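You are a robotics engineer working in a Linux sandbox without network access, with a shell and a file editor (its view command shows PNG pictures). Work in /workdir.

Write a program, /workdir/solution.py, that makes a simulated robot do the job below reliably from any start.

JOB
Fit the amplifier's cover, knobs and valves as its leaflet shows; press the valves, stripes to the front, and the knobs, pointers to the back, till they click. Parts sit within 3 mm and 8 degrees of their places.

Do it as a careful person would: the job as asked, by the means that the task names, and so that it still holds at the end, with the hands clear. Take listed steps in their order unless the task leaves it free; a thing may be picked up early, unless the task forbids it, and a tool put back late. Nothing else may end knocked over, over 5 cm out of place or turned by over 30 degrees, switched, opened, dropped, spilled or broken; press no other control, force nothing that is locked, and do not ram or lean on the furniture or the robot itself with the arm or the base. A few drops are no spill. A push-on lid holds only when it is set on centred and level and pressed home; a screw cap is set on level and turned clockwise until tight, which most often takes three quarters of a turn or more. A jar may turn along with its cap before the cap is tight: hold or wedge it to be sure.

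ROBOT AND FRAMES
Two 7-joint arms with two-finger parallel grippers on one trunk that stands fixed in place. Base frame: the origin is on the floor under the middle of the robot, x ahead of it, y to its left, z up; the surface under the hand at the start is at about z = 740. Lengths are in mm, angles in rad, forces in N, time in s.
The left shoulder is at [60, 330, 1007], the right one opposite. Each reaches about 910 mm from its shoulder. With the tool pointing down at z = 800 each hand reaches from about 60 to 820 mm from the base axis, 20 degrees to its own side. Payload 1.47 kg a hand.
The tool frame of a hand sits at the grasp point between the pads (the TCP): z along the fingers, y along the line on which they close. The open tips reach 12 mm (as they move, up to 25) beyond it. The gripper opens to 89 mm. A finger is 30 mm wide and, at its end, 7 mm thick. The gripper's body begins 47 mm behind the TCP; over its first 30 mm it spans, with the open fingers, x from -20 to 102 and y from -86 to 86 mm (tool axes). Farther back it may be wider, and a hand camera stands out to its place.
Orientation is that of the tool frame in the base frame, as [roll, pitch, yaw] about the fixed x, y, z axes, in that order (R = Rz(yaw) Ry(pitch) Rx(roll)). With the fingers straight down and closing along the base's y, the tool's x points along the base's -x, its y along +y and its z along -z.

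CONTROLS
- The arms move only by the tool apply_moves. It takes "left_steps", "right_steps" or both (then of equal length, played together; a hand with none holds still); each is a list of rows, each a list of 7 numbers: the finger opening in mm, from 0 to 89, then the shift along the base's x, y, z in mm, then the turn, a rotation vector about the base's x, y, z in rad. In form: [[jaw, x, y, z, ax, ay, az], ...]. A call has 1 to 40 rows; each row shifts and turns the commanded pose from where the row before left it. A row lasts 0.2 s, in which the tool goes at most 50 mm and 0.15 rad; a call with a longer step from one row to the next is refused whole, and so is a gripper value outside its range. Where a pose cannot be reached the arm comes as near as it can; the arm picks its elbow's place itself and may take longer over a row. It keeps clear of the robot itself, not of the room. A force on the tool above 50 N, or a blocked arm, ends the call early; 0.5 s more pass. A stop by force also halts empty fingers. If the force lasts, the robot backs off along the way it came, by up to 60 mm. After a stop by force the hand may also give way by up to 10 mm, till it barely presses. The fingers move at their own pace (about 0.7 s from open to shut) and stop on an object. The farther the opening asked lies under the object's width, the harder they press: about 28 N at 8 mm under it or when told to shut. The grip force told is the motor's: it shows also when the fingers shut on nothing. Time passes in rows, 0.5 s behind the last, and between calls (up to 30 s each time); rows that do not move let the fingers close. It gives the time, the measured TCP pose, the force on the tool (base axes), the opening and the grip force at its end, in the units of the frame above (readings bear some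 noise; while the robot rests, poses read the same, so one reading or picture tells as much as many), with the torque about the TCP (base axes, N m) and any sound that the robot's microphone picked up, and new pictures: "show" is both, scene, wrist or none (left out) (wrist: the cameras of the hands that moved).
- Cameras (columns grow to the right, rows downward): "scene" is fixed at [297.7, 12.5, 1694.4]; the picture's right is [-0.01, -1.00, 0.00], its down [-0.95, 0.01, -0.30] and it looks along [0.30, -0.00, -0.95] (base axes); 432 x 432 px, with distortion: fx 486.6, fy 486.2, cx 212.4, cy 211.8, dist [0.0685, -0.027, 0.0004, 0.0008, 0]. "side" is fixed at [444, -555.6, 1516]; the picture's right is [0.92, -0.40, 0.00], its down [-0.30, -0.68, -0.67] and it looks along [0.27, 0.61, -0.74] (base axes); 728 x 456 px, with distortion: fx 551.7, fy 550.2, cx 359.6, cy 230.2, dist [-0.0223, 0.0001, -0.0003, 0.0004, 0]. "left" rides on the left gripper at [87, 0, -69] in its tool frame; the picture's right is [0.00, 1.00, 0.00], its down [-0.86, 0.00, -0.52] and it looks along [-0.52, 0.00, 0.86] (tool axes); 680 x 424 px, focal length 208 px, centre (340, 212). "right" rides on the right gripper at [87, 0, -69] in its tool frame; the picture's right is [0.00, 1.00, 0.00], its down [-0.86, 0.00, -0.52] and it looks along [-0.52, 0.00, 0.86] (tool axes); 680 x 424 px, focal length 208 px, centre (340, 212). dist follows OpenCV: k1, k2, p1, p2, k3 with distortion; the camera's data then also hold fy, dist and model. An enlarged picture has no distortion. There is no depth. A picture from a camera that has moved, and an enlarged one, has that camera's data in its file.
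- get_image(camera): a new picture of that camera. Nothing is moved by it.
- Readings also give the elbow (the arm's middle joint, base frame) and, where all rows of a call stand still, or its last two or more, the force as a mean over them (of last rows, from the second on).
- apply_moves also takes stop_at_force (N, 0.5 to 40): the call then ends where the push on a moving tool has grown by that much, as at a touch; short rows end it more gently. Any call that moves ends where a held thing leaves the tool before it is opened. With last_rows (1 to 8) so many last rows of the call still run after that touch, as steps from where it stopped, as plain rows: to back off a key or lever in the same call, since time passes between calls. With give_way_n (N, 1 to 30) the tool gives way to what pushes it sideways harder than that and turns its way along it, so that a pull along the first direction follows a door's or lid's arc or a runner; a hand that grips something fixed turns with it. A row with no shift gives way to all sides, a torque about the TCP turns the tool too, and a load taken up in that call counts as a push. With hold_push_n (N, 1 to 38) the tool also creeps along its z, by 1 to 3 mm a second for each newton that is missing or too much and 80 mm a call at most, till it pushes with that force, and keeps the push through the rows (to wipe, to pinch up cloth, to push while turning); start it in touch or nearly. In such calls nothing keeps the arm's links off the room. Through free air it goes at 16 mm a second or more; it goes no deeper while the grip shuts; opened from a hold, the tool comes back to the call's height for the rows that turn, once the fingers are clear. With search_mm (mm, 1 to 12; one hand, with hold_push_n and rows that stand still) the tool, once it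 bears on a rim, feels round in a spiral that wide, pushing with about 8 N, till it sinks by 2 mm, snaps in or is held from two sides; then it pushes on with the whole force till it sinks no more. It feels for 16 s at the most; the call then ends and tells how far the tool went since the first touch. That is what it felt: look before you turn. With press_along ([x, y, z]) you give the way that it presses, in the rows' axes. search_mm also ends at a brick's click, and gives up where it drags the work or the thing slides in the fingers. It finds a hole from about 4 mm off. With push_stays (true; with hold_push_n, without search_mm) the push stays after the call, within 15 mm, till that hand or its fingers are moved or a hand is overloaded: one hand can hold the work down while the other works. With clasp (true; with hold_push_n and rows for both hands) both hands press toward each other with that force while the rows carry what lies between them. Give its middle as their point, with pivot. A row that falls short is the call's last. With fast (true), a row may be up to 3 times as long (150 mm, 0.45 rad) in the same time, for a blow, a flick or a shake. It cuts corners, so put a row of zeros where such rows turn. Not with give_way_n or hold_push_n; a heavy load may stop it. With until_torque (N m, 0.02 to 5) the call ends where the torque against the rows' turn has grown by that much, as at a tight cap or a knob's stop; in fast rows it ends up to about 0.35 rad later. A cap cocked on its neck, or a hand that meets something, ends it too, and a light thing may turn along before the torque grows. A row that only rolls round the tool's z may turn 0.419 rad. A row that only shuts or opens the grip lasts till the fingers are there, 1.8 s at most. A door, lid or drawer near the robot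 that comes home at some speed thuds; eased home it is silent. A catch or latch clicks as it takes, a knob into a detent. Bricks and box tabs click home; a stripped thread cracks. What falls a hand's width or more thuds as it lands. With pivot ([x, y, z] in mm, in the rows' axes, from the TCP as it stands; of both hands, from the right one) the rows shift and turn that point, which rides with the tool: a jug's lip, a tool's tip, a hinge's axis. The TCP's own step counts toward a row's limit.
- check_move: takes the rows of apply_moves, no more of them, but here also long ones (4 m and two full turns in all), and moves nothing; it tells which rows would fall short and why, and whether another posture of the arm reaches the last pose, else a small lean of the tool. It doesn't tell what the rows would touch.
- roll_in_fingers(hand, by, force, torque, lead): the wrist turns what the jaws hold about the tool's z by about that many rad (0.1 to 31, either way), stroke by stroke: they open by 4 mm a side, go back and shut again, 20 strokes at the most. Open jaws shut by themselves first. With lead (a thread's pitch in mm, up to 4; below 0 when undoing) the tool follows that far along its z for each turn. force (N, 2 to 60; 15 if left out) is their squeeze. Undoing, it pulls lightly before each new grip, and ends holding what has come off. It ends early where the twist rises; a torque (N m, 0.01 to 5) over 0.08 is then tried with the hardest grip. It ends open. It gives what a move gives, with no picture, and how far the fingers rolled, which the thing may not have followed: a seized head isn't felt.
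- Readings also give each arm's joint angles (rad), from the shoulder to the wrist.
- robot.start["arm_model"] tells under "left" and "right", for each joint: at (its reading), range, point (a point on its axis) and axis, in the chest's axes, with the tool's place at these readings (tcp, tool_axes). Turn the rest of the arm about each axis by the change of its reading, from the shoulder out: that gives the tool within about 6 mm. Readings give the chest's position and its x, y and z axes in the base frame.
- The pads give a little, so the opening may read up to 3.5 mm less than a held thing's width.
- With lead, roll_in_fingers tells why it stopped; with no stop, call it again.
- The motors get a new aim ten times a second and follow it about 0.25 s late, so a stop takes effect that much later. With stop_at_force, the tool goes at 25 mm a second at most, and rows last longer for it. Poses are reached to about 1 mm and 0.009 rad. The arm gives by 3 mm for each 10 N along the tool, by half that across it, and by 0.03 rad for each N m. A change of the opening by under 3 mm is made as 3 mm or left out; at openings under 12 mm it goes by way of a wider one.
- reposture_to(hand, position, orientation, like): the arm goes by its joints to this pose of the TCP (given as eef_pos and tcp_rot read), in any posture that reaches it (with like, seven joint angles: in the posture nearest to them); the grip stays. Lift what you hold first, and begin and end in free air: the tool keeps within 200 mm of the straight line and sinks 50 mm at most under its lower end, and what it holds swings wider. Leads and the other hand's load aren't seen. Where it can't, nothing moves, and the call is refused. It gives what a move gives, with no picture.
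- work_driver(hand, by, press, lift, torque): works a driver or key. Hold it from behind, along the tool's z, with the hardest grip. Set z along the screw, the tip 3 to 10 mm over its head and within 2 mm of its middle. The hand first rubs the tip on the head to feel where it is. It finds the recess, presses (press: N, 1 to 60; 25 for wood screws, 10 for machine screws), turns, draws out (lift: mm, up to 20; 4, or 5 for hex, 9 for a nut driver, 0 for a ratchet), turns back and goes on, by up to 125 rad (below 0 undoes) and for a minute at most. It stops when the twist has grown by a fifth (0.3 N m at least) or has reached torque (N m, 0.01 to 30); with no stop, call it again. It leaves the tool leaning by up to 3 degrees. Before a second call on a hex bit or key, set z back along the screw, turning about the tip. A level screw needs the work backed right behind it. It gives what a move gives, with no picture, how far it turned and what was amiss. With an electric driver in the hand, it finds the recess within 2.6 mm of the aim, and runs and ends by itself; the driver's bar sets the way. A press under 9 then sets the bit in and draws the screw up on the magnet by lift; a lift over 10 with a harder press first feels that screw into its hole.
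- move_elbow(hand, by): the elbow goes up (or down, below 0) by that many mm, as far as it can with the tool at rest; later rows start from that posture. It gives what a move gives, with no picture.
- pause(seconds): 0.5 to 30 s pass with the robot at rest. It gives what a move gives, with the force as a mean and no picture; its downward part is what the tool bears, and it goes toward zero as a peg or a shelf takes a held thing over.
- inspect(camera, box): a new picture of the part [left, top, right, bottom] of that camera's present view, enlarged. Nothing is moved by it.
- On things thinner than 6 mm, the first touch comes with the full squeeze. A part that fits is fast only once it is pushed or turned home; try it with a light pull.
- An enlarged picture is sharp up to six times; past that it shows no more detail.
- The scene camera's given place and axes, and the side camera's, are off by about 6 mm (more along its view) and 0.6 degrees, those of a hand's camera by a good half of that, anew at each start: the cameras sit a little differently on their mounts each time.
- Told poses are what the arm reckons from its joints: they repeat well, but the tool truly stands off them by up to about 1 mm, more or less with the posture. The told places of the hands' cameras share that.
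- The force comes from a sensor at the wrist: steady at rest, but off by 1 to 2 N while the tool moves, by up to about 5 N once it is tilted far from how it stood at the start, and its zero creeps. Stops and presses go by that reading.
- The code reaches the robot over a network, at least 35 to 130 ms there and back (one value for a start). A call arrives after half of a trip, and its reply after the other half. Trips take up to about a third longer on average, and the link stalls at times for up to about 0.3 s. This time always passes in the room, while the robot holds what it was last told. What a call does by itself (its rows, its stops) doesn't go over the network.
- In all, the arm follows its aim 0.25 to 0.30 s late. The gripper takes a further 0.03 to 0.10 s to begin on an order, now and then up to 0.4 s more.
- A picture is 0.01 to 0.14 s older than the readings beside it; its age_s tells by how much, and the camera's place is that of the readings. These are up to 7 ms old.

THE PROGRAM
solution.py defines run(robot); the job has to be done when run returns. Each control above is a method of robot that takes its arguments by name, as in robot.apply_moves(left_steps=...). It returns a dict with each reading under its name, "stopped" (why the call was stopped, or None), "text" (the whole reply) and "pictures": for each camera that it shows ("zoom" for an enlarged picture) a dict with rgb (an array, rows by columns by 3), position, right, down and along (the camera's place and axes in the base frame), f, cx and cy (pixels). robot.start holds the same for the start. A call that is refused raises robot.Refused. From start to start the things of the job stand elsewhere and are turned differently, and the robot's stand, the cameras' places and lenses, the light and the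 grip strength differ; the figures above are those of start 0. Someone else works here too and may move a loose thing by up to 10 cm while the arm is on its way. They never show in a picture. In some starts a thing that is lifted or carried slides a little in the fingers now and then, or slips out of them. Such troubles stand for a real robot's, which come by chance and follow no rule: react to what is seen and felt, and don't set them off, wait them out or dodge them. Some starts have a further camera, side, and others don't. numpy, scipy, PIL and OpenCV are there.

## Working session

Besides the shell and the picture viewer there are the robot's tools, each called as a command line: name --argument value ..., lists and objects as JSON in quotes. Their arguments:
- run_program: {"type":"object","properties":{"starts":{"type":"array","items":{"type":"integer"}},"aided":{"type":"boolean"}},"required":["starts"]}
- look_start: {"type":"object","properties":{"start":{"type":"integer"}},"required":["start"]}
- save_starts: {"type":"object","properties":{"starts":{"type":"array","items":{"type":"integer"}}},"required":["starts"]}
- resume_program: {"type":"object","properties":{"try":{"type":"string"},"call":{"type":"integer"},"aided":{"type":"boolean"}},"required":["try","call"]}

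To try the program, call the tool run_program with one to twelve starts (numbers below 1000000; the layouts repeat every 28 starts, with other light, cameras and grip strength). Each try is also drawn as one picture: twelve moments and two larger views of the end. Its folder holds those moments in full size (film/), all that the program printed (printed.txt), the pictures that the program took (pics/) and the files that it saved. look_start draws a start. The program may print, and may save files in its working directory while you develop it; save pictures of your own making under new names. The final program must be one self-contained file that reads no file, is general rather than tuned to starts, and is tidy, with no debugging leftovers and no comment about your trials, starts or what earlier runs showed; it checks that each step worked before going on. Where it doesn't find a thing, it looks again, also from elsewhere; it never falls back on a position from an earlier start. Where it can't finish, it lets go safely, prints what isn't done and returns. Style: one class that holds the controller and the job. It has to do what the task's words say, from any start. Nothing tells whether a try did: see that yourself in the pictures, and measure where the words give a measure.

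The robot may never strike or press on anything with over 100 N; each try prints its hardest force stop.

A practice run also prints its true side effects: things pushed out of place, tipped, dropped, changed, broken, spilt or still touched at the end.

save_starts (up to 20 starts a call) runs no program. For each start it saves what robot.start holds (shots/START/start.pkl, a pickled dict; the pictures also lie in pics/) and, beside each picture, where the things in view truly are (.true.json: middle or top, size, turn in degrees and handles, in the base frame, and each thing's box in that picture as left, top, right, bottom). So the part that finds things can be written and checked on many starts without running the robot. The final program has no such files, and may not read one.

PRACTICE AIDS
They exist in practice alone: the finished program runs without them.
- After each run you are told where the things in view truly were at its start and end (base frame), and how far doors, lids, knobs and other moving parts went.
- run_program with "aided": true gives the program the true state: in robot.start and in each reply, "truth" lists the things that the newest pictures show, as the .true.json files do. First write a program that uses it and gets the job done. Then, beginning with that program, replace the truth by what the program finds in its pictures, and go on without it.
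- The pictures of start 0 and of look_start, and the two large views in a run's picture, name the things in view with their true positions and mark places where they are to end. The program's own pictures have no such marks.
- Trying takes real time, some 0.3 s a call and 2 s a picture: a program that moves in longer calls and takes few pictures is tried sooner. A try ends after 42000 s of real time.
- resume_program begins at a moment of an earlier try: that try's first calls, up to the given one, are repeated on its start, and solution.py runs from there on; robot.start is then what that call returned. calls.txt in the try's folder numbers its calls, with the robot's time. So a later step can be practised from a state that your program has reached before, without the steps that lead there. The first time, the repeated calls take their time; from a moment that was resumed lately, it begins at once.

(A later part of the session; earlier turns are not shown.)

```bash
cd /workdir && cat src/0_head.py src/1_arm.py src/2_plan.py
```

```text
"""Fits the valve amplifier's cover, knobs and valves in the order of its leaflet.

Things are found by matching the edges of their models in the pictures: roughly with the
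scene camera, exactly with the camera of the hand that handles them. Each grasp is planned
for both ends of its way, and each part is pressed in straight until it clicks.

Lengths are in mm, angles in rad, forces in N. A pose is a 4 x 4 matrix. The amplifier's
frame has its origin under its middle and its front towards -y. A part's frame has its origin
in the middle of the face it sits on, and is parallel to the amplifier's once it is fitted.
"""

import contextlib
import itertools
from types import SimpleNamespace as Record

import cv2
import numpy as np
from scipy.spatial.transform import Rotation

DEG = np.pi / 180
TURN = 2 * np.pi
UP = np.array([0.0, 0.0, 1.0])
# The height of the table, and one at which a hand is well above all that stands on it.
TABLE, HIGH = 740.0, 1027.0
SIDES = {"left": 1, "right": -1}
# How far from a shoulder a thing on the table can be taken, and how far the tool may lean.
REACH, MOST_LEAN = 830.0, 45 * DEG
# The square of ground that is surveyed: its middle, half its side, and the side of one cell.
MIDDLE, SURVEYED, CELL = np.array([560.0, 50.0]), 520.0, 0.8

# half, radius, height: outer shape. lead: how far it slides onto its seat. stem: what sticks
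# out under its origin. rest: its origin's height where it waits. It is gripped `grip` above
# its origin, `bite` behind the fingertips, with no corner of a finger lower than `floor`.
# It is looked at with the hand `vantage` aside. wobble: how many degrees it tends to tip in
# the fingers, across and along the pads.
# A valve has a base of radius `base`, and a pale disc inside its glass at the height `disc`.
KINDS = {
    "cover": Record(half=(28, 25), radius=0, height=46, lead=42, stem=0, rest=0, vantage=-70,
                    grip=36, bite=14, floor=12, wobble=(0, 0.5)),
    "knob": Record(half=(0, 0), radius=12.3, height=17.6, lead=11, stem=0, rest=0, vantage=-40,
                   grip=9, bite=5, floor=3, wobble=(0, 0)),
    "large valve": Record(half=(0, 0), radius=19, height=78, lead=10, stem=10, rest=16, vantage=35,
                          grip=42, bite=11, floor=19, wobble=(2, 2), base=16, disc=57.3),
    "small valve": Record(half=(0, 0), radius=10.4, height=53, lead=10, stem=10, rest=16, vantage=35,
                          grip=31, bite=11, floor=18, wobble=(0, 2), base=11.5, disc=39.2),
    "rectifier valve": Record(half=(0, 0), radius=13, height=62, lead=10, stem=10, rest=16, vantage=35,
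                              grip=37, bite=14, floor=18, wobble=(0, 2), base=14, disc=45.8),
}
AMPLIFIER = "amplifier"
CHEEK, DECK, SOCKET_TOP = 43.2, 44.0, 55.0
SEATS = (
    ("cover", 0, 36, DECK),
    ("knob", -70, -46, DECK), ("knob", 70, -46, DECK),
    ("large valve", -62, 30, SOCKET_TOP), ("large valve", 62, 30, SOCKET_TOP),
    ("small valve", -40, -18, SOCKET_TOP), ("small valve", 40, -18, SOCKET_TOP),
    ("rectifier valve", 0, -42, SOCKET_TOP),
)
# The leans of a grasp. A knob takes no upright one, as a fingertip's corner is to press it.
LEANS = np.array([0, -7, 7, -14, 14, -21, 21, -28, 28, -36, 36]) * DEG
TOOL_DOWN = np.diag([-1.0, 1.0, -1.0, 1.0])
# How much wider than a part the fingers stand before they take it and after they leave it.
TAKING_PLAY, LEAVING_PLAY = 14.0, 7.0
# Where a part is tried, along the tool's x and y, as long as it misses its seat.
ASIDES = ((0, 0), (0, 0), (1.1, 0), (-1.1, 0), (0, 0.9), (0, -0.9), (2, 0), (-2, 0))
# Raised where a step didn't work; the job then looks afresh and tries again, so many times.
Mishap, PATIENCE = RuntimeError, 8


def pose_of(shift=(0, 0, 0), turn=(0, 0, 0)):
    """The pose with this position and this rotation vector."""
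    pose = np.eye(4)
    pose[:3, :3] = cv2.Rodrigues(np.array(turn, float))[0]
    pose[:3, 3] = shift
    return pose


def upright(x=0.0, y=0.0, z=0.0, yaw=0.0):
    return pose_of((x, y, z), (0, 0, yaw))


def raised(pose, by):
    return upright(z=by) @ pose


def inverse(pose):
    return np.linalg.inv(pose)


def carry(pose, points):
    """Points given in a pose's frame, in the frame that the pose is given in."""
    return np.asarray(points, float) @ pose[:3, :3].T + pose[:3, 3]


def step_between(start, goal):
    """Shift and rotation vector, in fixed axes, that lead from one pose to another."""
    turn = Rotation.from_matrix(goal[:3, :3] @ start[:3, :3].T).as_rotvec()
    return np.r_[goal[:3, 3] - start[:3, 3], turn]


def stepped(pose, step):
    result = pose_of(turn=step[3:]) @ pose
    result[:3, 3] = pose[:3, 3] + step[:3]
    return result


def yaw_of(pose):
    return np.arctan2(pose[1, 0], pose[0, 0])


def wrapped(angle):
    return (angle + np.pi) % TURN - np.pi


def length(vectors):
    return np.linalg.norm(vectors, axis=-1)


def grid(*axes):
    return np.array(list(itertools.product(*axes)), float)


def best_of(matches):
    return max(matches, key=lambda match: match.quality)


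def block(pose, half, top, radius=0.0, bottom=0.0):
    """A solid along a pose's z: a rectangle with these half sides, widened by `radius`."""
    return Record(frame=inverse(pose), half=np.array(half, float), radius=radius,
                  bottom=bottom, top=top)


def gap(solid, points):
    """How far points are from a solid; below zero inside it."""
    local = carry(solid.frame, points)
    beyond = np.abs(local[..., :2]) - solid.half
    aside = length(np.maximum(beyond, 0)) + np.minimum(beyond.max(-1), 0) - solid.radius
    along = np.maximum(local[..., 2] - solid.top, solid.bottom - local[..., 2])
    return np.maximum(aside, along)


def hides(solid, eye, points):
    """Which points a solid hides from an eye."""
    start = carry(solid.frame, eye)
    rays = carry(solid.frame, points) - start + 1e-9
    reach = solid.half + solid.radius
    ends = (np.array([[*-reach, solid.bottom], [*reach, solid.top]])[:, None] - start) / rays
    enter, leave = ends.min(0).max(-1), ends.max(0).min(-1)
    if solid.radius:
        flat = (rays[:, :2] ** 2).sum(1)
        middle = -rays[:, :2] @ start[:2] / flat
        spread = middle ** 2 - (start[:2] @ start[:2] - solid.radius ** 2) / flat
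        spread = np.sqrt(np.maximum(spread, 0))
        enter, leave = np.maximum(enter, middle - spread), np.minimum(leave, middle + spread)
    return np.maximum(enter, 0) < np.minimum(leave, 1 - 4 / length(rays))


# A model's outline is an array of edge points. Each row holds the point, the edge's direction,
# the way to the middle of the patch that it bounds, and whether that patch is LIGHT or DARK.
LIGHT, DARK, EITHER = 1, -1, 0


def stroke(start, end, inward, tone, count):
    points = np.linspace(start, end, 2 * count + 1)[1::2]
    way = np.subtract(end, start)
    return np.c_[points, np.tile([*way / length(way), *inward, tone], (count, 1))]


def ring(centre, radius, tone, count):
    angles = (np.arange(count) + 0.5) * TURN / count
    out = np.c_[np.cos(angles), np.sin(angles), np.zeros(count)]
    return np.c_[centre + radius * out, np.cross(UP, out), -radius * out, np.full(count, tone)]


def bar(start, end, aside, tone, count):
    """A painted bar from start to end, with `aside` leading from its middle to one side."""
    start, end, aside = (np.array(vector, float) for vector in (start, end, aside))
    return np.vstack([stroke(start + aside, end + aside, -aside, tone, count),
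                      stroke(start - aside, end - aside, aside, tone, count),
                      stroke(start - aside / 2, start + aside / 2, (end - start) / 8, tone, 2)])


def facing(edges, eye):
    """Which points of a ring lie on the side of their cylinder that an eye sees."""
    return ((edges[:, :3] - eye) * edges[:, 6:9]).sum(1) > 0


def flanks(eye, low, high, count):
    """The two sides of a dark drum between two (radius, height) rims, as an eye sees them."""
    sides = []
    for side in (-1, 1):
        angle = np.arctan2(eye[1], eye[0]) + side * np.arccos(min(1, low[0] / length(eye[:2])))
        out = np.array([np.cos(angle), np.sin(angle), 0])
        ends = [radius * out + (0, 0, height) for radius, height in (low, high)]
        sides.append(stroke(*ends, -out, DARK, count))
    return np.vstack(sides)


def box_outline(eye, half, near):
    """The edges of a standing dark box as an eye sees it.

    Those of its top count most, as no shadow blurs them. Its rim is rounded: from afar the top
    looks a little smaller, and from very near the rim shows as several lines and is left out.
    """
    centre, axes, edges = half * UP, np.diag(half), []
    for along, one, other in ((0, 1, 2), (1, 2, 0), (2, 0, 1)):
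        for faces in itertools.product((axes[one], -axes[one]), (axes[other], -axes[other])):
            middle = centre + faces[0] + faces[1]
            shown, top = sum((eye - middle) @ face > 0 for face in faces), middle[2] > centre[2]
            middle[:2] -= top * np.sign(middle[:2]) * max(0, length(eye) - 200) / 1500
            if shown == 1 or (shown == 2 and not (near and top)):
                edges.append(stroke(middle - 0.92 * axes[along], middle + 0.92 * axes[along],
                                    centre - middle, DARK if shown == 1 else EITHER,
                                    12 if near or top else 5))
    return np.vstack(edges)


def knob_outline(eye):
    """The silhouette of a knob, which is a drum on a wider skirt."""
    drum, skirt = block(np.eye(4), (0, 0), 16.9, 11.3), block(np.eye(4), (0, 0), 2, 12.75)
    foot, top = ring((0, 0, 1.8), 12.75, DARK, 40), ring((0, 0, 16.9), 10.85, DARK, 36)
    foot[facing(foot, eye), 2] = 0.3
    upper = np.vstack([top[facing(top, eye) != (eye[2] > 17)],
                       flanks(eye, (11.6, 8), (11.1, 15), 3)])
    return np.vstack([foot[~hides(drum, eye, foot[:, :3])],
                      upper[~hides(skirt, eye, 2 * upper[:, :3] - eye)]])


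def coarser_than(size, edges):
    return edges[length(edges[:, 6:9]) > size]


def carry_edges(pose, edges):
    turn = pose[:3, :3].T
    return np.c_[carry(pose, edges[:, :3]), edges[:, 3:6] @ turn, edges[:, 6:9] @ turn, edges[:, 9]]


class AmplifierFitter:
    """The controller of both arms, and the job."""

    def __init__(self, robot):
        self.robot = robot
        self.reading = robot.start
        self.aim = {hand: self.tool(hand) for hand in SIDES}
        self.jaw = {hand: 89.0 for hand in SIDES}
        self.arms = {hand: self.measure_arm(hand) for hand in SIDES}
        self.working_hand = None
        self.mounts = {hand: inverse(self.tool(hand)) @ self.view_of(picture).pose
                       for hand, picture in robot.start["pictures"].items() if hand in SIDES}
        self.calibrated = set()
        self.scene_error = np.zeros(3)
        self.held = None
        self.clicked = False
        self.decoys = []
        self.overview = self.first_overview = None
        self.holders = {}
        self.amplifier = None
        self.parts = []
        self.seats = [Record(kind=kind, pose=upright(x, y, z), filled=False, fault="isn't fitted")
                      for kind, x, y, z in SEATS]

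    # ---------------------------------------------------------------- the arms

    def tool(self, hand):
        turn = Rotation.from_euler("xyz", self.reading[hand + "_tcp_rot"]).as_rotvec()
        return pose_of(self.reading[hand + "_eef_pos"], turn)

    def force(self, hand):
        return np.array(self.reading[hand + "_contact_force"], float)

    def opening(self, hand):
        return float(self.reading[hand + "_grip_width"])

    def measure_arm(self, hand):
        """The shoulder's place and the lengths that decide what an arm reaches."""
        model = self.robot.start["arm_model"][hand]
        shoulder, elbow, wrist = (np.array(model["point"][joint]) for joint in (0, 3, 5))
        to_tool = np.array(model["tcp"]) - wrist
        along = abs(to_tool @ model["axis"][6])
        return Record(shoulder=shoulder + self.robot.start["chest position"],
                      span=length(elbow - shoulder) + length(wrist - elbow),
                      along=along, aside=np.sqrt(to_tool @ to_tool - along ** 2))

    def posture(self, hand, tools):
        """Reach to spare, and the wrist's winding (0 to a full turn), at these tool poses."""
        arm = self.arms[hand]
        local = np.einsum("...ji,...j->...i", tools[..., :3, :3], tools[..., :3, 3] - arm.shoulder)
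        stretch = np.hypot(local[..., 2] - arm.along, length(local[..., :2]) - arm.aside)
        return arm.span - stretch, np.arctan2(-local[..., 1], -local[..., 0]) % TURN

    def bearing(self, hand, position):
        offset = position[:2] - self.arms[hand].shoulder[:2]
        return np.arctan2(offset[1], offset[0])

    def hanging(self, hand, position, winding):
        """The tool pointing down. At a winding of 0 its camera is on the shoulder's side."""
        return upright(*position, self.bearing(hand, np.asarray(position)) + winding) @ TOOL_DOWN

    def within_reach(self, hand, tool, pivot=None):
        """The same pose, leaning outwards about the TCP or a pivot until the arm reaches it."""
        pivot = upright(*tool[:3, 3] if pivot is None else pivot)
        bearing = self.bearing(hand, tool[:3, 3])
        lean = pose_of(turn=0.5 * DEG * np.array([np.sin(bearing), -np.cos(bearing), 0]))
        for _ in range(120):
            outwards = tool[:2, 2] @ (np.cos(bearing), np.sin(bearing))
            if self.posture(hand, tool)[0] >= 10 or outwards > np.sin(MOST_LEAN):
                break
            tool = pivot @ lean @ inverse(pivot) @ tool
        return tool

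    def lean_and_winding(self, hand, tool, near):
        """A tool's orientation as a lean and the winding of the hanging pose that was leant."""
        axis = np.cross([0, 0, -1], tool[:3, 2])
        lean = axis * np.arccos(np.clip(-tool[2, 2], -1, 1)) / max(length(axis), 1e-9)
        heading = yaw_of(pose_of(turn=-lean) @ tool @ TOOL_DOWN)
        return np.r_[lean, near + wrapped(heading - self.bearing(hand, tool[:3, 3]) - near)]

    def send(self, hand, steps, **options):
        """Plays steps, and tells whether all of them ran."""
        rows = [[float(value) for value in (self.jaw[hand], *step)] for step in steps]
        for first in range(0, len(rows), 40):
            options[hand + "_steps"] = rows[first:first + 40]
            self.reading = self.robot.apply_moves(**options)
            self.clicked |= "snap" in str(self.reading.get("heard"))
            if self.reading["stopped"]:
                self.aim[hand] = self.tool(hand)
                return False
        return True

    def follow(self, hand, poses, pace=35.0, **options):
        """Leads the tool through poses and tells whether it arrived.

        Half of what it ends off by is made up in the next move.
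        """
        steps = []
        for start, goal in zip([self.aim[hand]] + poses, poses):
            step = step_between(start, goal)
            count = int(max(length(step[:3]) / pace, length(step[3:]) / 0.145)) + 1
            steps += [step / count] * count
        if not self.send(hand, steps + [np.zeros(6)], **options):
            return False
        miss = step_between(self.tool(hand), poses[-1])
        arrived = length(miss[:3]) < 20 and length(miss[3:]) < 0.2
        self.aim[hand] = stepped(self.tool(hand), arrived * miss / 2)
        return arrived

    def feel_to(self, hand, goal, limit=6.0):
        """Goes straight to a pose unless something is touched, and tells whether it arrived."""
        step = step_between(self.aim[hand], goal)
        shares = np.linspace(0, 1, int(length(step[:3]) / 12) + 2)[1:]
        poses = [self.within_reach(hand, stepped(self.aim[hand], step * share)) for share in shares]
        return self.follow(hand, poses, pace=5.0, stop_at_force=limit)

    def nudge(self, hand, goal, climb):
        """One small step up or down that also steers the tool onto the vertical of a pose."""
        step = 0.8 * step_between(self.tool(hand), goal)
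        step[2] = climb
        self.aim[hand] = stepped(self.aim[hand], step)
        return self.send(hand, [step])

    def settle(self, hand, goal, within):
        """Takes out what a move ended off by."""
        for _ in range(5):
            miss = step_between(self.tool(hand), goal)
            if length(miss[:2]) < within and abs(miss[2]) < 0.6:
                break
            self.nudge(hand, goal, 0.8 * miss[2])
        self.aim[hand] = self.tool(hand)

    def rise(self, hand, by, pace=15.0):
        heights = np.linspace(0, by, int(by / 12) + 2)[1:]
        poses = [self.within_reach(hand, raised(self.aim[hand], height)) for height in heights]
        return self.follow(hand, poses, pace)

    def travel(self, hand, goal):
        """Goes up, across and down, never past the wrist's stop. Tells whether it arrived."""
        start = self.aim[hand]
        wrist = np.pi + SIDES[hand] * self.reading[hand + "_joint angles"][6]
        first = np.r_[start[:3, 3], self.lean_and_winding(hand, start, wrist)]
        last = np.r_[goal[:3, 3], self.lean_and_winding(hand, goal, self.posture(hand, goal)[1])]
        corners = np.array([first, first, last, last])
        corners[1:3, 2] = max(first[2], last[2])
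        poses = []
        for here, there in zip(corners, corners[1:]):
            way = there - here
            count = int(np.ceil(max(length(way[:3]) / 28, length(way[3:]) / 0.1) - 0.1))
            for place in np.linspace(here, there, count + 1)[1:]:
                tool = stepped(self.hanging(hand, place[:3], place[6]), np.r_[0, 0, 0, place[3:6]])
                poses.append(self.within_reach(hand, tool))
        goal = self.within_reach(hand, goal)
        if self.follow(hand, poses[:-1] + [goal]):
            return True
        return not self.reading["stopped"] and self.reposture(hand, goal)

    def reposture(self, hand, goal):
        """Comes to a pose from high above in another posture, where a joint has met its stop."""
        self.rise(hand, max(0.0, HIGH - self.aim[hand][2, 3]))
        above = self.within_reach(hand, raised(goal, max(0.0, HIGH - goal[2, 3])))
        wrist = SIDES[hand] * float(self.posture(hand, above)[1] - np.pi)
        self.reading = self.robot.reposture_to(
            hand=hand, position=above[:3, 3].tolist(),
            orientation=Rotation.from_matrix(above[:3, :3]).as_euler("xyz").tolist(),
            like=[*self.robot.start[hand + "_joint angles"][:6], wrist])
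        self.aim[hand] = self.tool(hand)
        return not self.reading["stopped"] and self.follow(hand, [goal])

    def set_jaw(self, hand, opening):
        self.jaw[hand] = float(np.clip(opening, 0, 89))
        self.send(hand, [np.zeros(6)] * 2)

    def park(self, hand):
        """Takes an empty hand to its own side, out of the other's way and the cameras' view."""
        self.rise(hand, max(0.0, TABLE + 200 - self.aim[hand][2, 3]), pace=35.0)
        x, y = self.arms[hand].shoulder[:2] + (300, 170 * SIDES[hand])
        wrist = np.clip(self.reading[hand + "_joint angles"][6], -2.0, 2.0)
        if not self.travel(hand, self.hanging(hand, (x, y, HIGH), np.pi + SIDES[hand] * wrist)):
            raise Mishap(f"the {hand} hand can't be taken aside")
        self.lift_elbow(hand)
        if self.working_hand == hand:
            self.working_hand = None

    def lift_elbow(self, hand):
        """Brings an elbow that has swung aside back over the line from shoulder to tool."""
        bearing = self.bearing(hand, self.tool(hand)[:3, 3])
        elbow = np.array(self.reading[hand + "_elbow"]) - self.arms[hand].shoulder
        if abs(elbow @ (-np.sin(bearing), np.cos(bearing), 0)) > 70:
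            self.reading = self.robot.move_elbow(hand=hand, by=250)

    def use(self, hand):
        if self.working_hand not in (None, hand):
            self.park(self.working_hand)
        self.working_hand = hand
        if hand not in self.calibrated and self.amplifier is not None:
            self.calibrate(hand)

    # ---------------------------------------------------------------- room for the hand

    @staticmethod
    def fingertip(opening):
        """How far the fingers reach beyond the TCP; they swing on links of 55 mm."""
        return np.sqrt(55 ** 2 - (opening / 2 - 9) ** 2) - 31.0

    def gripper_boxes(self, opening):
        """The gripper as boxes in the tool frame, each as its spans in x, y and z."""
        pad, tip = opening / 2, self.fingertip(opening)
        finger = [((-16, 16), (pad, pad + 7), (tip - 41, tip)),
                  ((-8, 8), (pad + 7, pad + 14), (tip - 41, tip - 8)),
                  ((-15, 15), (pad + 2, pad + 20), (tip - 56, tip - 37)),
                  ((-9, 9), (pad + 15, pad + 35), (tip - 68, tip - 49)),
                  ((-8, 8), (50, 62 + 0.27 * opening), (-80, -43))]
        other = [(x, (-y[1], -y[0]), z) for x, y, z in finger]
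        body = [((-26, 26), (-52, 52), (-90, -47)), ((-58, 70), (-20, 20), (-120, -80))]
        camera = [((70, 104), (-15, 15), (-88, -50))]
        return np.array(finger + other + body + camera, float)

    def gripper_points(self, opening):
        """Points on the gripper, densest on the faces that lead as it comes down."""
        points = []
        for x, y, z in self.gripper_boxes(opening):
            across = [np.linspace(*span, int((span[1] - span[0]) / 11) + 2) for span in (x, y)]
            points += itertools.product(*across, z[1:])
            points += itertools.product(x, y, (z[0], z.mean()))
        return np.array(points)

    @staticmethod
    def solid_of(kind, pose):
        shape = KINDS[kind]
        return block(pose, shape.half, shape.height, shape.radius)

    def amplifier_solids(self, pose, but=None):
        solids = [block(pose, (95, 68), DECK), block(pose @ upright(y=36), (25, 22), 86)]
        for seat in self.seats:
            if "valve" in seat.kind:
                radius = KINDS[seat.kind].base + 2
                solids.append(block(pose @ seat.pose, (0, 0), 0, radius, DECK - SOCKET_TOP))
            if seat.filled and seat is not but:
                solids.append(self.solid_of(seat.kind, pose @ seat.pose))
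        return solids

    def solids(self, but=None):
        """All that is known to stand on the table, but for one loose or seated part."""
        loose = [self.solid_of(part.kind, part.pose) for part in self.parts if part is not but]
        amplifier = [] if self.amplifier is None else self.amplifier_solids(self.amplifier, but)
        return loose + amplifier + list(self.holders.values())

    def clutter_depth(self, points):
        """How far points lie inside the ground that other people's things take up."""
        pixels = self.project(self.overview, points * (1, 1, 0) + TABLE * UP)
        cells = np.clip(np.rint(pixels).astype(int), 0, len(self.overview.clutter) - 1)
        return self.overview.clutter[cells[..., 1], cells[..., 0]]

    def crowding(self, tools, opening, but):
        """A cost for each tool pose that grows as the gripper comes near to anything."""
        points = np.einsum("nij,mj->nmi", tools[:, :3, :3], self.gripper_points(opening))
        points += tools[:, None, :3, 3]
        room = np.min([gap(solid, points).min(1) for solid in self.solids(but)], axis=0)
        depth, height = self.clutter_depth(points), points[..., 2] - TABLE
        intrusion = np.minimum(depth + 15, 110 + 1.5 * np.maximum(depth, 0) - height).max(1)
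        cost = 0.25 * np.maximum(8 - room, 0) ** 2 + 0.4 * np.clip(intrusion, 0, 60)
        return np.where((room < 1) | (height.min(1) < 0.5), np.inf, cost)

    def clear_height(self, start, goal):
        """The height above which the hand and its load pass freely between two places."""
        line = np.linspace(start[:2], goal[:2], 12)
        heights = TABLE + np.arange(0, 160, 4.0)
        points = np.array([[(*place, height) for place in line] for height in heights])
        top = TABLE + (100 if self.clutter_depth(points[0]).max() > -70 else 30)
        for solid in self.solids():
            wide = Record(**{**vars(solid), "radius": solid.radius + 115})
            met = gap(wide if solid.frame[2, 2] > 0.9 else solid, points).min(1) <= 2
            top = max([top, *heights[met]])
        return top + 16

    def lowest(self, tool, opening):
        """The height of the lowest point of the gripper and of what it holds."""
        points = self.gripper_points(opening)
        if self.held:
            points = np.vstack([points, carry(self.held.pose, -KINDS[self.held.kind].stem * UP)])
        return carry(tool, points)[:, 2].min()

    def go_above(self, hand, tool, opening=None, least=TABLE):
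        """Brings the hand and its load over all that is in the way, to above a tool pose."""
        floor = max(least, self.clear_height(self.aim[hand][:3, 3], tool[:3, 3]))
        lift = floor - self.lowest(self.aim[hand], self.opening(hand))
        hover = floor - self.lowest(self.within_reach(hand, tool), opening or self.opening(hand))
        if self.rise(hand, max(lift, 0)):
            self.jaw[hand] = opening or self.jaw[hand]
            if self.travel(hand, raised(tool, max(hover, 0))):
                return
        raise Mishap(f"the {hand} hand was stopped on its way: {self.reading['stopped']}")

    # ---------------------------------------------------------------- choosing a grasp

    @staticmethod
    def width_of(kind, grasp):
        """A part's width between the fingers; a grasp is the tool's pose in the part's frame."""
        shape = KINDS[kind]
        if shape.radius:
            return 2 * shape.radius
        return (2 * shape.half[0], 2 * shape.half[1], shape.height)[np.abs(grasp[:3, 1]).argmax()]

    def grasps(self, kind):
        """Grasps from above, from all sides and leaning more or less."""
        shape = KINDS[kind]
        grasps = []
        for side in np.arange(0, 360, 10 if shape.radius else 90) * DEG:
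            tip = self.fingertip(self.width_of(kind, upright(yaw=side)))
            for lean in LEANS[kind == "knob":]:
                corner = shape.bite * np.cos(lean) + 16 * abs(np.sin(lean))
                contact = upright(z=max(shape.grip, shape.floor + corner), yaw=side)
                grasps.append(contact @ pose_of(turn=(0, lean, 0)) @ TOOL_DOWN
                              @ upright(z=shape.bite - tip))
        return np.array(grasps)

    @staticmethod
    def awkwardness(kind, grasps):
        """A cost for leaning grasps, and for those whose camera doesn't see a valve's stripe."""
        cost = (np.arccos(np.clip(-grasps[:, 2, 2], -1, 1)) / (11 * DEG)) ** 2
        if "valve" in kind:
            off_stripe = np.abs(np.arctan2(grasps[:, 0, 0], -grasps[:, 1, 0]))
            cost += np.interp(off_stripe / DEG, (0, 40, 70), (0, 0.5, 6))
        return cost

    def end_costs(self, part, pose, grasps, play, lift, but):
        """For each hand, what each grasp costs with the part at a pose and `lift` above it."""
        tools = pose @ grasps
        widths = np.array([self.width_of(part.kind, grasp) for grasp in grasps])
        crowding = np.zeros(len(grasps))
        for width in set(widths):
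            crowding[widths == width] = self.crowding(tools[widths == width], width + play, but)
        costs = {}
        for hand in SIDES:
            spare, winding = self.posture(hand, tools)
            spare = np.minimum(spare, self.posture(hand, raised(tools, lift))[0])
            to_stop = (np.pi - np.abs(winding - np.pi)) / DEG
            strain = np.interp(spare, (11, 20, 45), (9, 3, 0))
            strain += np.interp(to_stop, (20, 45), (4, 0))
            costs[hand] = np.where((spare < 11) | (to_stop < 20), np.inf, crowding + strain)
        return costs

    def plan(self, part, goal, but, grasps=None):
        """The cheapest hand and grasp that bring a part from where it is to a pose."""
        grasps = self.grasps(part.kind) if grasps is None else grasps
        taking = self.end_costs(part, part.pose, grasps, TAKING_PLAY, 20, but)
        leaving = self.end_costs(part, goal, grasps, LEAVING_PLAY, KINDS[part.kind].lead + 10, but)
        plans = []
        for hand in SIDES:
            swing = self.posture(hand, goal @ grasps)[1] - self.posture(hand, part.pose @ grasps)[1]
            costs = taking[hand] + leaving[hand] + self.awkwardness(part.kind, grasps)
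            costs += 0.3 * np.abs(swing) + (hand != self.working_hand)
            best = costs.argmin()
            plans.append(Record(cost=costs[best], hand=hand, grasp=grasps[best], goal=goal))
        return min(plans, key=lambda plan: plan.cost)
```

```bash
cd /workdir && cat src/3_see.py src/4_find.py
```

```text
    # ---------------------------------------------------------------- what things look like

    def outline(self, kind, eye, view):
        """A thing's edges in its own frame, as an eye at a place in that frame sees them."""
        if kind == AMPLIFIER:
            return self.amplifier_outline(eye, view)
        shape = KINDS[kind]
        if kind == "cover":
            in_hand = self.held is not None and self.held.kind == kind
            return box_outline(eye, np.array([*shape.half, shape.height / 2]), in_hand)
        if kind == "knob":
            return knob_outline(eye)
        foot = ring((0, 0, 0.2), shape.base - 0.4, DARK, 48)
        disc = ring((0, 0, shape.disc), 0.714 * shape.base, EITHER, 32)
        disc[disc[:, :2] @ eye[:2] > 0.5 * shape.base * length(eye[:2]), 9] = LIGHT
        return np.vstack([foot[facing(foot, eye) == (eye[2] > 0)], disc,
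                          flanks(eye, (shape.base - 0.3, 1), (shape.base - 0.1, 15), 5)])

    @staticmethod
    def mark_outline(kind, eye):
        """The edges of a knob's pointer or a valve's stripe, if it faces the eye."""
        if kind == "knob" and eye[2] > 40:
            return bar((0, 0.9, 17.7), (0, 10.3, 17.7), (1.1, 0, 0), LIGHT, 7)
        if "valve" in kind:
            front = -KINDS[kind].base - 0.15
            if front - eye[1] > 0.4 * length(eye[:2]):
                return bar((0, front, 16.4), (0, front, 1), (1.95, 0, 0), LIGHT, 7)
        return np.zeros((0, 10))

    def amplifier_outline(self, eye, view):
        edges = []
        for x in (-85, 85):
            edges.append(stroke((x, -64, CHEEK), (x, 64, CHEEK), (x / 14, 0, 0), DARK, 8))
        for seat in self.seats:
            centre = seat.pose[:3, 3]
            if seat.kind == "knob":
                edges.append(bar(centre + (0, 22.5, 0), centre + (0, 15.5, 0), (1.4, 0, 0), DARK, 3))
            if seat.filled:
                edges.append(carry_edges(seat.pose, self.outline(seat.kind, eye - centre, view))[::2])
            elif "valve" in seat.kind:
                base = KINDS[seat.kind].base
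                edges += [ring(centre - UP / 2, base + 1.9, LIGHT, 24), ring(centre, 3.7, DARK, 12)]
                edges += [ring(pin, 1.15, DARK, 4) for pin in ring(centre, 0.62 * base, 0, 8)[:, :3]]
        return np.vstack(edges)

    # ---------------------------------------------------------------- pictures

    @staticmethod
    def view_of(picture):
        pose = np.eye(4)
        pose[:3] = np.array([picture[key] for key in ("right", "down", "along", "position")]).T
        colours = picture["rgb"].astype(np.float32)
        return Record(pose=pose, focal=picture["f"], centre=np.array([picture["cx"], picture["cy"]]),
                      shade=0.7 * colours[..., 1] + 0.3 * colours[..., 2], slopes={},
                      size=np.array(colours.shape[1::-1]), gripper=[])

    @staticmethod
    def project(view, points):
        local = (points - view.pose[:3, 3]) @ view.pose[:3, :3]
        return view.centre + view.focal * local[..., :2] / np.maximum(local[..., 2:], 1)

    def enlarge(self, camera, low, high):
        reply = self.robot.inspect(camera=camera, box=[int(value) for value in (*low, *high)])
        return self.view_of(reply["pictures"]["zoom"])

    def look(self, hand, point, radius):
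        """A hand camera's enlarged view of what lies within a radius of a point."""
        tool, whole = self.tool(hand), self.view_of(self.robot.start["pictures"][hand])
        whole.pose = tool @ self.mounts[hand]
        axes = whole.pose[:3, :2].T
        corners = self.project(whole, point + radius * np.vstack([axes, -axes]))
        view = self.enlarge(hand, np.clip(corners.min(0), 0, whole.size - 40),
                            np.clip(corners.max(0), 40, whole.size))
        view.pose, view.opening = whole.pose, self.opening(hand)
        view.gripper = [block(tool @ upright(x.mean(), y.mean()), (np.ptp(x) / 2, np.ptp(y) / 2),
                              z[1], bottom=z[0])
                        for x, y, z in self.gripper_boxes(view.opening)[:-2]]
        return view

    def look_from_above(self):
        """The scene camera's enlarged views, joined into one that looks straight down."""
        whole = self.view_of(self.robot.start["pictures"]["scene"])
        spans = [np.arange(middle - SURVEYED, middle + SURVEYED, CELL) for middle in MIDDLE]
        ground = np.stack(np.meshgrid(*spans, TABLE, indexing="ij"), -1)[:, :, 0]
        shade, weight = 0.0, 1e-6
        for corner in itertools.product((0, 0.31, 0.62), repeat=2):
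            tile = self.enlarge("scene", whole.size * corner, whole.size * np.add(corner, 0.38))
            pixels = self.project(tile, ground)
            share = self.sample(np.outer(*map(np.hanning, tile.shade.shape)), pixels)
            shade, weight = shade + share * self.sample(tile.shade, pixels), weight + share
        eye = whole.pose[:3, 3]
        return Record(pose=upright(*eye + self.scene_error, -TURN / 4) @ TOOL_DOWN,
                      focal=(eye[2] - TABLE) / CELL, centre=(eye - ground[0, 0])[1::-1] / CELL,
                      shade=(shade / weight).astype(np.float32), slopes={}, gripper=[])

    @staticmethod
    def slopes(view, blur):
        """The picture's gradient at about this blur, as the share by which an edge darkens it."""
        blur = 2 ** (round(2 * np.log2(max(blur, 0.7))) / 2)
        if blur not in view.slopes:
            shade = cv2.GaussianBlur(view.shade, (0, 0), blur)
            level = cv2.GaussianBlur(view.shade, (0, 0), 4 * blur + 6) + 15
            view.slopes[blur] = np.dstack(np.gradient(shade)[::-1]) * (2.5 * blur / level)[..., None]
        return view.slopes[blur]

    @staticmethod
    def sample(image, pixels):
        return cv2.remap(image, pixels.astype(np.float32), None, cv2.INTER_LINEAR)

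    # ---------------------------------------------------------------- matching models

    def edges_seen(self, view, kind, pose, screens=(), body=True, mark=False):
        """A thing's edges in the base frame, less those behind screens or in line with the gripper."""
        eye = view.pose[:3, 3]
        own_eye = carry(inverse(pose), eye)
        edges = [self.outline(kind, own_eye, view)] if body else []
        edges += [self.mark_outline(kind, own_eye)] if mark else []
        edges = carry_edges(pose, np.vstack(edges))
        for solid in screens:
            edges = edges[~hides(solid, eye, edges[:, :3])]
        for solid in view.gripper:
            beyond = edges[:, :3] + (edges[:, :3] - eye) * (kind != "cover")
            edges = edges[~hides(solid, eye, beyond)]
        if body and self.held and self.held.kind == kind:
            edges[:, 9] = EITHER
        return edges

    def inward_normals(self, view, edges):
        pixels = self.project(view, edges[:, :3])
        along = self.project(view, edges[:, :3] + 0.01 * edges[:, 3:6]) - pixels
        inward = self.project(view, edges[:, :3] + 0.01 * edges[:, 6:9]) - pixels
        normals = along[:, ::-1] * (-1, 1) / (length(along)[:, None] + 1e-12)
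        return normals * np.sign((normals * inward).sum(1))[:, None]

    @staticmethod
    def scale(view, pose):
        """Pixels to the millimetre at a pose."""
        return view.focal / max(20.0, (pose[:3, 3] - view.pose[:3, 3]) @ view.pose[:3, 2])

    def scan(self, view, edges, shifts, blur):
        """How well the edges lie on the picture's, from -1 to 1, after each of these shifts."""
        if len(edges) < 6:
            return np.full(len(shifts), -1.0)
        pixels = self.project(view, edges[:, :3] + shifts[:, None])
        slopes = self.sample(self.slopes(view, blur), pixels)
        agree = ((slopes * self.inward_normals(view, edges)).sum(-1) / (length(slopes) + 0.02)) ** 3
        tones = edges[:, 9]
        return np.where(tones == EITHER, 1.3 * np.abs(agree) - 0.3, tones * agree).mean(1)

    def trace(self, view, edges, reach):
        """For each model edge, the nearest fitting edge of the picture within `reach` pixels."""
        pixels, normals = self.project(view, edges[:, :3]), self.inward_normals(view, edges)
        offsets = np.linspace(-reach, reach, 41)
        stretch = edges[:, 3:6] * length(edges[:, 6:9])[:, None]
        lines = [self.project(view, edges[:, None, :3] + share * stretch[:, None])
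                 + offsets[:, None] * normals[:, None] for share in np.linspace(-0.08, 0.08, 5)]
        slopes = np.mean([self.sample(self.slopes(view, reach / 5), line) for line in lines], 0)
        across = (slopes * normals[:, None]).sum(-1)
        across = np.where(edges[:, 9:] == EITHER, np.abs(across), edges[:, 9:] * across)
        across = cv2.GaussianBlur(across, (0, 1), 10 / reach)
        peaks = (across > np.roll(across, 1, 1)) & (across >= np.roll(across, -1, 1))
        peaks &= (across > 0.03) & (across > 0.8 * length(slopes))
        peaks[:, [0, -1]] = False
        merit = peaks * np.sqrt(np.abs(across)) * np.exp(-(offsets / reach) ** 2)
        return Record(pixels=pixels, normals=normals, offsets=offsets[merit.argmax(1)],
                      found=peaks.any(1))

    def fit(self, view, kind, pose, slack, reach, pivot=None, screens=(), body=True, mark=False):
        """Moves a model onto the picture's edges from up to `reach` mm away.

        `slack` tells how far it is likely to be off along and about the pivot's axes. Gives the
        pose and the share of the model's edges that the picture bears out.
        """
        pivot = pose if pivot is None else pivot
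        start, slack = inverse(pivot) @ pose, np.array(slack) * (1, 1, 1, DEG, DEG, DEG)
        scale = self.scale(view, pose)
        finest = max(2.0, 0.9 * scale)
        change = np.zeros(6)

        def posed(amounts):
            return pivot @ pose_of(*np.split(amounts * slack, 2)) @ start

        for span in [*np.geomspace(max(reach * scale, finest), finest, 6), finest]:
            own = self.amplifier_solids(pose) if kind == AMPLIFIER else []
            edges = self.edges_seen(view, kind, pose, [*screens, *own], body, mark)
            edges = coarser_than(0.55 * span / scale, edges)
            if len(edges) < 12:
                return Record(pose=pose, quality=0.0)
            traced = self.trace(view, edges, span)
            points = carry(inverse(pose), edges[:, :3])
            targets = traced.pixels + traced.offsets[:, None] * traced.normals
            for leeway in (span, span / 2, span / 4):
                trials = [posed(change + nudge) for nudge in np.vstack([np.zeros(6), 1e-3 * np.eye(6)])]
                moved = self.project(view, np.array([carry(trial, points) for trial in trials]))
                misses = ((moved - targets) * traced.normals).sum(-1)
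                effect = (misses[1:] - misses[0]) / 1e-3
                weights = traced.found / (1 + (misses[0] / leeway) ** 2) ** 2 / (finest / 3) ** 2
                change -= np.linalg.solve(effect * weights @ effect.T + np.eye(6),
                                          effect * weights @ misses[0] + change)
            pose = posed(change)
        borne_out = traced.found & (np.abs(misses[0]) < 0.45 * finest)
        return Record(pose=pose, quality=borne_out.sum() / max(len(edges), 36))

    def fit_standing(self, view, kind, pose, reach, screens=()):
        """Like fit, for a thing that stands upright at the height of the given pose."""
        slack = {AMPLIFIER: (8, 8, length((view.pose - pose)[:3, 3]) / 180, 0, 0, 8),
                 "cover": (8, 8, 1, 0, 0, 8)}.get(kind, (8, 8, 1, 0.4, 0.4, 0))
        match = self.fit(view, kind, pose, slack, reach, screens=screens)
        middle = (SOCKET_TOP if kind == AMPLIFIER else KINDS[kind].height / 2) * UP
        eye, ray = view.pose[:3, 3], carry(match.pose, middle) - view.pose[:3, 3]
        place = eye + ray * (carry(pose, middle) - eye)[2] / ray[2] - middle
        return Record(pose=upright(*place, yaw_of(match.pose)), quality=match.quality)

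    def guesses(self, view, kind, centre, radius, step):
        """Upright poses within a radius of a place that fit a picture, the most likely first."""
        period, size = {AMPLIFIER: (TURN, 55), "cover": (np.pi, 22)}.get(kind, (DEG, 1))
        height = TABLE + (0 if kind == AMPLIFIER else KINDS[kind].rest)
        distance = length(view.pose[:3, 3] - (*centre[:2], height))
        tiles = int(np.ceil(radius / (distance * step / 25)))
        half = radius / tiles
        shifts = grid(*[np.arange(-half, half, step) + step / 2] * 2, [0])
        guesses = []
        for tile in grid(*[np.linspace(half - radius, radius - half, tiles)] * 2):
            for yaw in np.arange(0, period, step / size):
                pose = upright(*centre[:2] + tile, height, yaw)
                edges = coarser_than(1.5 * step, self.edges_seen(view, kind, pose))
                scores = self.scan(view, edges[::len(edges) // 50 + 1], shifts,
                                   0.45 * step * self.scale(view, pose))
                for _ in range(1 if period > DEG else 5):
                    best = shifts[scores.argmax()]
                    guesses.append((scores.max(), upright(*best) @ pose))
                    scores[length(shifts - best) < 3 * step] = -1
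        return [pose for _, pose in sorted(guesses, key=lambda guess: -guess[0])]

    def seek(self, view, kind, centre, radius, screens=(), count=4):
        """The best matches of an upright thing within a radius of a place, the best first."""
        step = 4.0 if kind == AMPLIFIER else np.clip(radius / 14, 1, 3 if kind == "cover" else 2)
        chosen = []
        for pose in self.guesses(view, kind, centre, radius, step):
            apart = [step_between(pose, other) for other in chosen]
            if all(length(way[:3]) > 3 * step or abs(way[5]) > 25 * DEG for way in apart):
                chosen.append(pose)
            if len(chosen) == count:
                break
        if kind == "cover":
            chosen += [pose @ upright(yaw=TURN / 4) for pose in chosen]
        matches = [self.fit_standing(view, kind, pose, 1.5 * step, screens) for pose in chosen]
        return sorted(matches, key=lambda match: -match.quality)

    def mark_contrast(self, view, kind, pose, screens):
        """By what share a part's mark would be lighter than both its sides, were it at this pose."""
        edges = self.edges_seen(view, kind, pose, screens, body=False, mark=True)
        if len(edges) < 12:
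            return 0.0
        across = edges[:, None, :3] + np.array([0.55, -0.55])[:, None] * edges[:, None, 6:9]
        inside, outside = self.sample(view.shade, self.project(view, across)).T
        return np.percentile((inside - outside) / (inside + 10), 30)

    def find_mark(self, view, kind, pose, screens=(), within=180):
        """A round part's pose turned about its axis onto its mark; None if that isn't seen."""
        trials = [pose @ upright(yaw=yaw) for yaw in np.arange(-within, within, 3) * DEG]
        scores = [self.mark_contrast(view, kind, trial, screens) for trial in trials]
        if max(scores) < 0.2:
            return None
        slack = (1, 1, 0, 0, 0, 8) if kind == "knob" else (0, 0, 0.5, 0, 0, 8)
        mark = self.fit(view, kind, trials[np.argmax(scores)], slack, 1.2, screens=screens,
                        body=False, mark=True)
        return pose @ upright(yaw=yaw_of(inverse(pose) @ mark.pose))


    # ---------------------------------------------------------------- finding things

    def open_seats(self, kind):
        return [seat for seat in self.seats if seat.kind == kind and not seat.filled]

    def loose(self, kind):
        return [part for part in self.parts if part.kind == kind]

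    def missing(self, kind):
        return len(self.loose(kind)) < len(self.open_seats(kind))

    def survey(self):
        """Finds the amplifier and the loose parts afresh."""
        view = self.overview = self.look_from_above()
        self.first_overview = self.first_overview or view
        self.amplifier, self.parts = None, []
        if self.find_amplifier(view, MIDDLE, SURVEYED - 120):
            # The amplifier's size in the picture tells how far from it the camera really is.
            sized = self.fit(view, AMPLIFIER, self.amplifier, (8, 8, 15, 0, 0, 1), 5).pose
            self.correct_survey((self.amplifier - sized)[:3, 3])
        self.take_stock(view, MIDDLE, SURVEYED - 40)
        self.map_clutter(view)

    def sweep(self, kind):
        """Looks over the table with the hands' cameras until nothing of a kind is missing."""
        for x, y in itertools.product((600, 380), (400, 180, -40, -260)):
            if self.missing(kind):
                hand, place = "left" if y > 0 else "right", np.array([x + 60, y, TABLE])
                self.use(hand)
                self.go_and_see(hand, place, np.pi, -60, 240)
                view = self.look(hand, place, 230)
                self.find_amplifier(view, place, 120)
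                self.take_stock(view, place, 170)

    def find_amplifier(self, view, centre, radius):
        if self.amplifier is None:
            match = self.seek(view, AMPLIFIER, centre, radius, count=8)[0]
            self.amplifier = match.pose if match.quality > 0.42 else None
        return self.amplifier is not None

    def take_stock(self, view, centre, radius):
        """Adds the parts that are still missing, as far as a view shows them."""
        if self.amplifier is None:
            return
        for kind in ("small valve", "rectifier valve", "large valve", "cover", "knob"):
            matches = self.seek(view, kind, centre, radius, count=24) if self.missing(kind) else []
            rated = [(self.credit(view, kind, match), match.pose) for match in matches]
            for credit, pose in sorted(rated, key=lambda rating: -rating[0]):
                free = all(gap(solid, carry(pose, 14 * UP)) > 8 for solid in self.solids())
                if free and credit > 0.35 and self.missing(kind):
                    self.parts.append(Record(kind=kind, pose=pose, examined=False))
            if "valve" in kind and len(self.loose(kind)) == 2:
                self.note_holder(kind)

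    def credit(self, view, kind, match):
        """How far a match is to be trusted.

        A part lies within reach, a knob shows its pointer, and the cover's top is plain.
        """
        place = match.pose[:3, 3]
        nearest = min(length((place - arm.shoulder)[:2]) for arm in self.arms.values())
        if nearest > REACH or place[0] < 200:
            return 0.0
        credit = match.quality - 0.12 * sum(length(place - decoy) < 15 for decoy in self.decoys)
        if kind == "knob":
            contrasts = [self.mark_contrast(view, kind, match.pose @ upright(yaw=yaw), ())
                         for yaw in np.arange(0, 360, 6) * DEG]
            return credit + min(max(contrasts), 0.45) - 0.27
        if kind == "cover":
            top = carry(match.pose, grid(*[np.arange(-18, 19, 2)] * 2, [KINDS[kind].height]))
            slopes = self.sample(self.slopes(view, 1.4), self.project(view, top[None]))
            return credit - 2 * np.mean(length(slopes) > 0.06)
        return credit - 0.1

    def note_holder(self, kind):
        """Two valves of a kind stand at the two ends of their holder."""
        one, other = (part.pose[:2, 3] for part in self.loose(kind))
        pose = upright(*(one + other) / 2, TABLE, np.arctan2(*(other - one)[::-1]))
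        margin = KINDS[kind].base + 8
        if length(other - one) < 170:
            self.holders[kind] = block(pose, (length(other - one) / 2 + margin, margin), 16)

    def map_clutter(self, view):
        """Marks the ground where the picture is busy with things that aren't the job's."""
        busy = (length(self.slopes(view, 1.4)) > 0.09).astype(np.uint8)
        for solid in self.solids():
            x, y = solid.half + solid.radius + 6
            corners = list(itertools.product((-x, x), (-y, y), (solid.bottom, solid.top)))
            pixels = self.project(view, carry(inverse(solid.frame), corners))
            cv2.fillConvexPoly(busy, cv2.convexHull(pixels.astype(np.int32)), 0)
        disc = cv2.getStructuringElement(cv2.MORPH_ELLIPSE, (29, 29))
        busy = cv2.morphologyEx(cv2.morphologyEx(busy, cv2.MORPH_CLOSE, disc), cv2.MORPH_OPEN, disc)
        inside, outside = (cv2.distanceTransform(mask, cv2.DIST_L2, 5) for mask in (busy, 1 - busy))
        view.clutter = CELL * np.clip(inside - outside, -500, 500)

    def go_and_see(self, hand, point, winding, aside, height):
        """Brings the empty hand above a point, `aside` from it on the camera's side."""
        floor = max(TABLE + height, self.clear_height(point, point))
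        tool = self.hanging(hand, point, np.clip(winding, 40 * DEG, 320 * DEG)) @ upright(x=aside)
        tool = self.within_reach(hand, raised(tool, floor - self.lowest(tool, 89.0)), point)
        self.go_above(hand, tool, 89.0, floor)

    def calibrate(self, hand):
        """Finds how a hand's camera really sits.

        Half a turn of the wrist reverses the camera's errors, so the amplifier truly stands
        midway between two such sightings, and on the table.
        """
        middle, shoulder = carry(self.amplifier, DECK * UP), self.arms[hand].shoulder
        place = shoulder + (middle - shoulder) * min(1, 780 / length(middle - shoulder))
        now, surveyed, sightings = self.posture(hand, self.aim[hand])[1], self.amplifier, []
        for winding in sorted((90 * DEG, 270 * DEG), key=lambda winding: abs(winding - now)):
            self.go_and_see(hand, place, winding, 0, 150)
            view = self.locate_amplifier(hand, middle, 125)
            sightings.append(self.fit(view, AMPLIFIER, self.amplifier, (5, 5, 5, 1, 1, 2), 4).pose)
        true, tool = stepped(sightings[0], step_between(*sightings) / 2), self.tool(hand)
        true[:3, 3] += tool[:3, 2] * (TABLE - true[2, 3]) / tool[2, 2]
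        self.mounts[hand] = inverse(tool) @ true @ inverse(sightings[1]) @ view.pose
        self.amplifier = upright(*true[:3, 3], yaw_of(true))
        error = step_between(surveyed, self.amplifier)
        if not self.calibrated and length(error[:3]) < 40 and abs(error[5]) < 3 * DEG:
            self.correct_survey(error[:3])
        self.calibrated.add(hand)

    def correct_survey(self, shift):
        """Moves all that the scene camera found by as much as it turned out to be off."""
        self.scene_error = self.scene_error + shift
        self.overview.pose = upright(*shift) @ self.overview.pose
        for part in self.parts:
            part.pose = upright(*shift) @ part.pose
        for holder in self.holders.values():
            holder.frame = holder.frame @ upright(*-shift)

    def locate_amplifier(self, hand, point, radius):
        """Measures where the amplifier stands, unless the load hides it. Gives the view."""
        view = self.look(hand, point, radius)
        if len(self.edges_seen(view, AMPLIFIER, self.amplifier, self.screens(hand))) < 36:
            return view
        match = self.fit_standing(view, AMPLIFIER, self.amplifier, 3, self.load_solids(hand))
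        for reach in (35, 130):
            if match.quality < 0.5:
                middle = carry(self.amplifier, DECK * UP)
                wider = self.look(hand, middle, 100 + reach)
                other = self.seek(wider, AMPLIFIER, middle, reach, self.load_solids(hand), 6)[0]
                if other.quality > match.quality + 0.1:
                    view, match = wider, other
        if match.quality < 0.4:
            raise Mishap("the amplifier isn't where it was seen")
        self.amplifier = match.pose
        return view

    def load_solids(self, hand):
        if not self.held:
            return []
        return [self.solid_of(self.held.kind, self.tool(hand) @ self.held.pose)]

    def screens(self, hand, but=None):
        return self.solids(but) + self.load_solids(hand)

    def spot(self, hand, part, radius):
        """Measures a loose part with a hand's camera, and tells whether its turn was seen too."""
        shape, screens = KINDS[part.kind], self.solids(part)
        view = self.look(hand, carry(part.pose, shape.height / 2 * UP), 32 + radius + shape.half[0])
        match = best_of([self.fit_standing(view, part.kind, part.pose, 2, screens),
                         *self.seek(view, part.kind, part.pose[:3, 3], radius, screens, 5)])
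        if match.quality < 0.45:
            self.decoys.append(part.pose[:3, 3])
            raise Mishap(f"a {part.kind} isn't where it was seen")
        if part.kind == "cover":
            flipped = abs(wrapped(yaw_of(match.pose) - yaw_of(part.pose))) > TURN / 4
            part.pose = match.pose @ upright(yaw=np.pi * flipped)
            return True
        marked = self.find_mark(view, part.kind, match.pose, screens)
        part.pose = upright(*match.pose[:3, 3], yaw_of(part.pose)) if marked is None else marked
        return marked is not None

    def examine(self, part):
        """Goes round a part until it is known exactly how it stands."""
        place = part.pose[:3, 3]
        hand = min(SIDES, key=lambda hand: length(place - self.arms[hand].shoulder)
                   - 100 * (hand == self.working_hand))
        self.use(hand)
        windings = np.array([45, 315, 225, 135, 90, 180, 270]) * DEG
        if self.posture(hand, self.aim[hand])[1] > np.pi:
            windings = TURN - windings
        for winding in windings:
            self.go_and_see(hand, part.pose[:3, 3], winding, KINDS[part.kind].vantage, 90)
            if self.spot(hand, part, 18):
                part.examined = True
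                return
        self.decoys.append(place)
        raise Mishap(f"no mark is to be seen on a {part.kind}")
```

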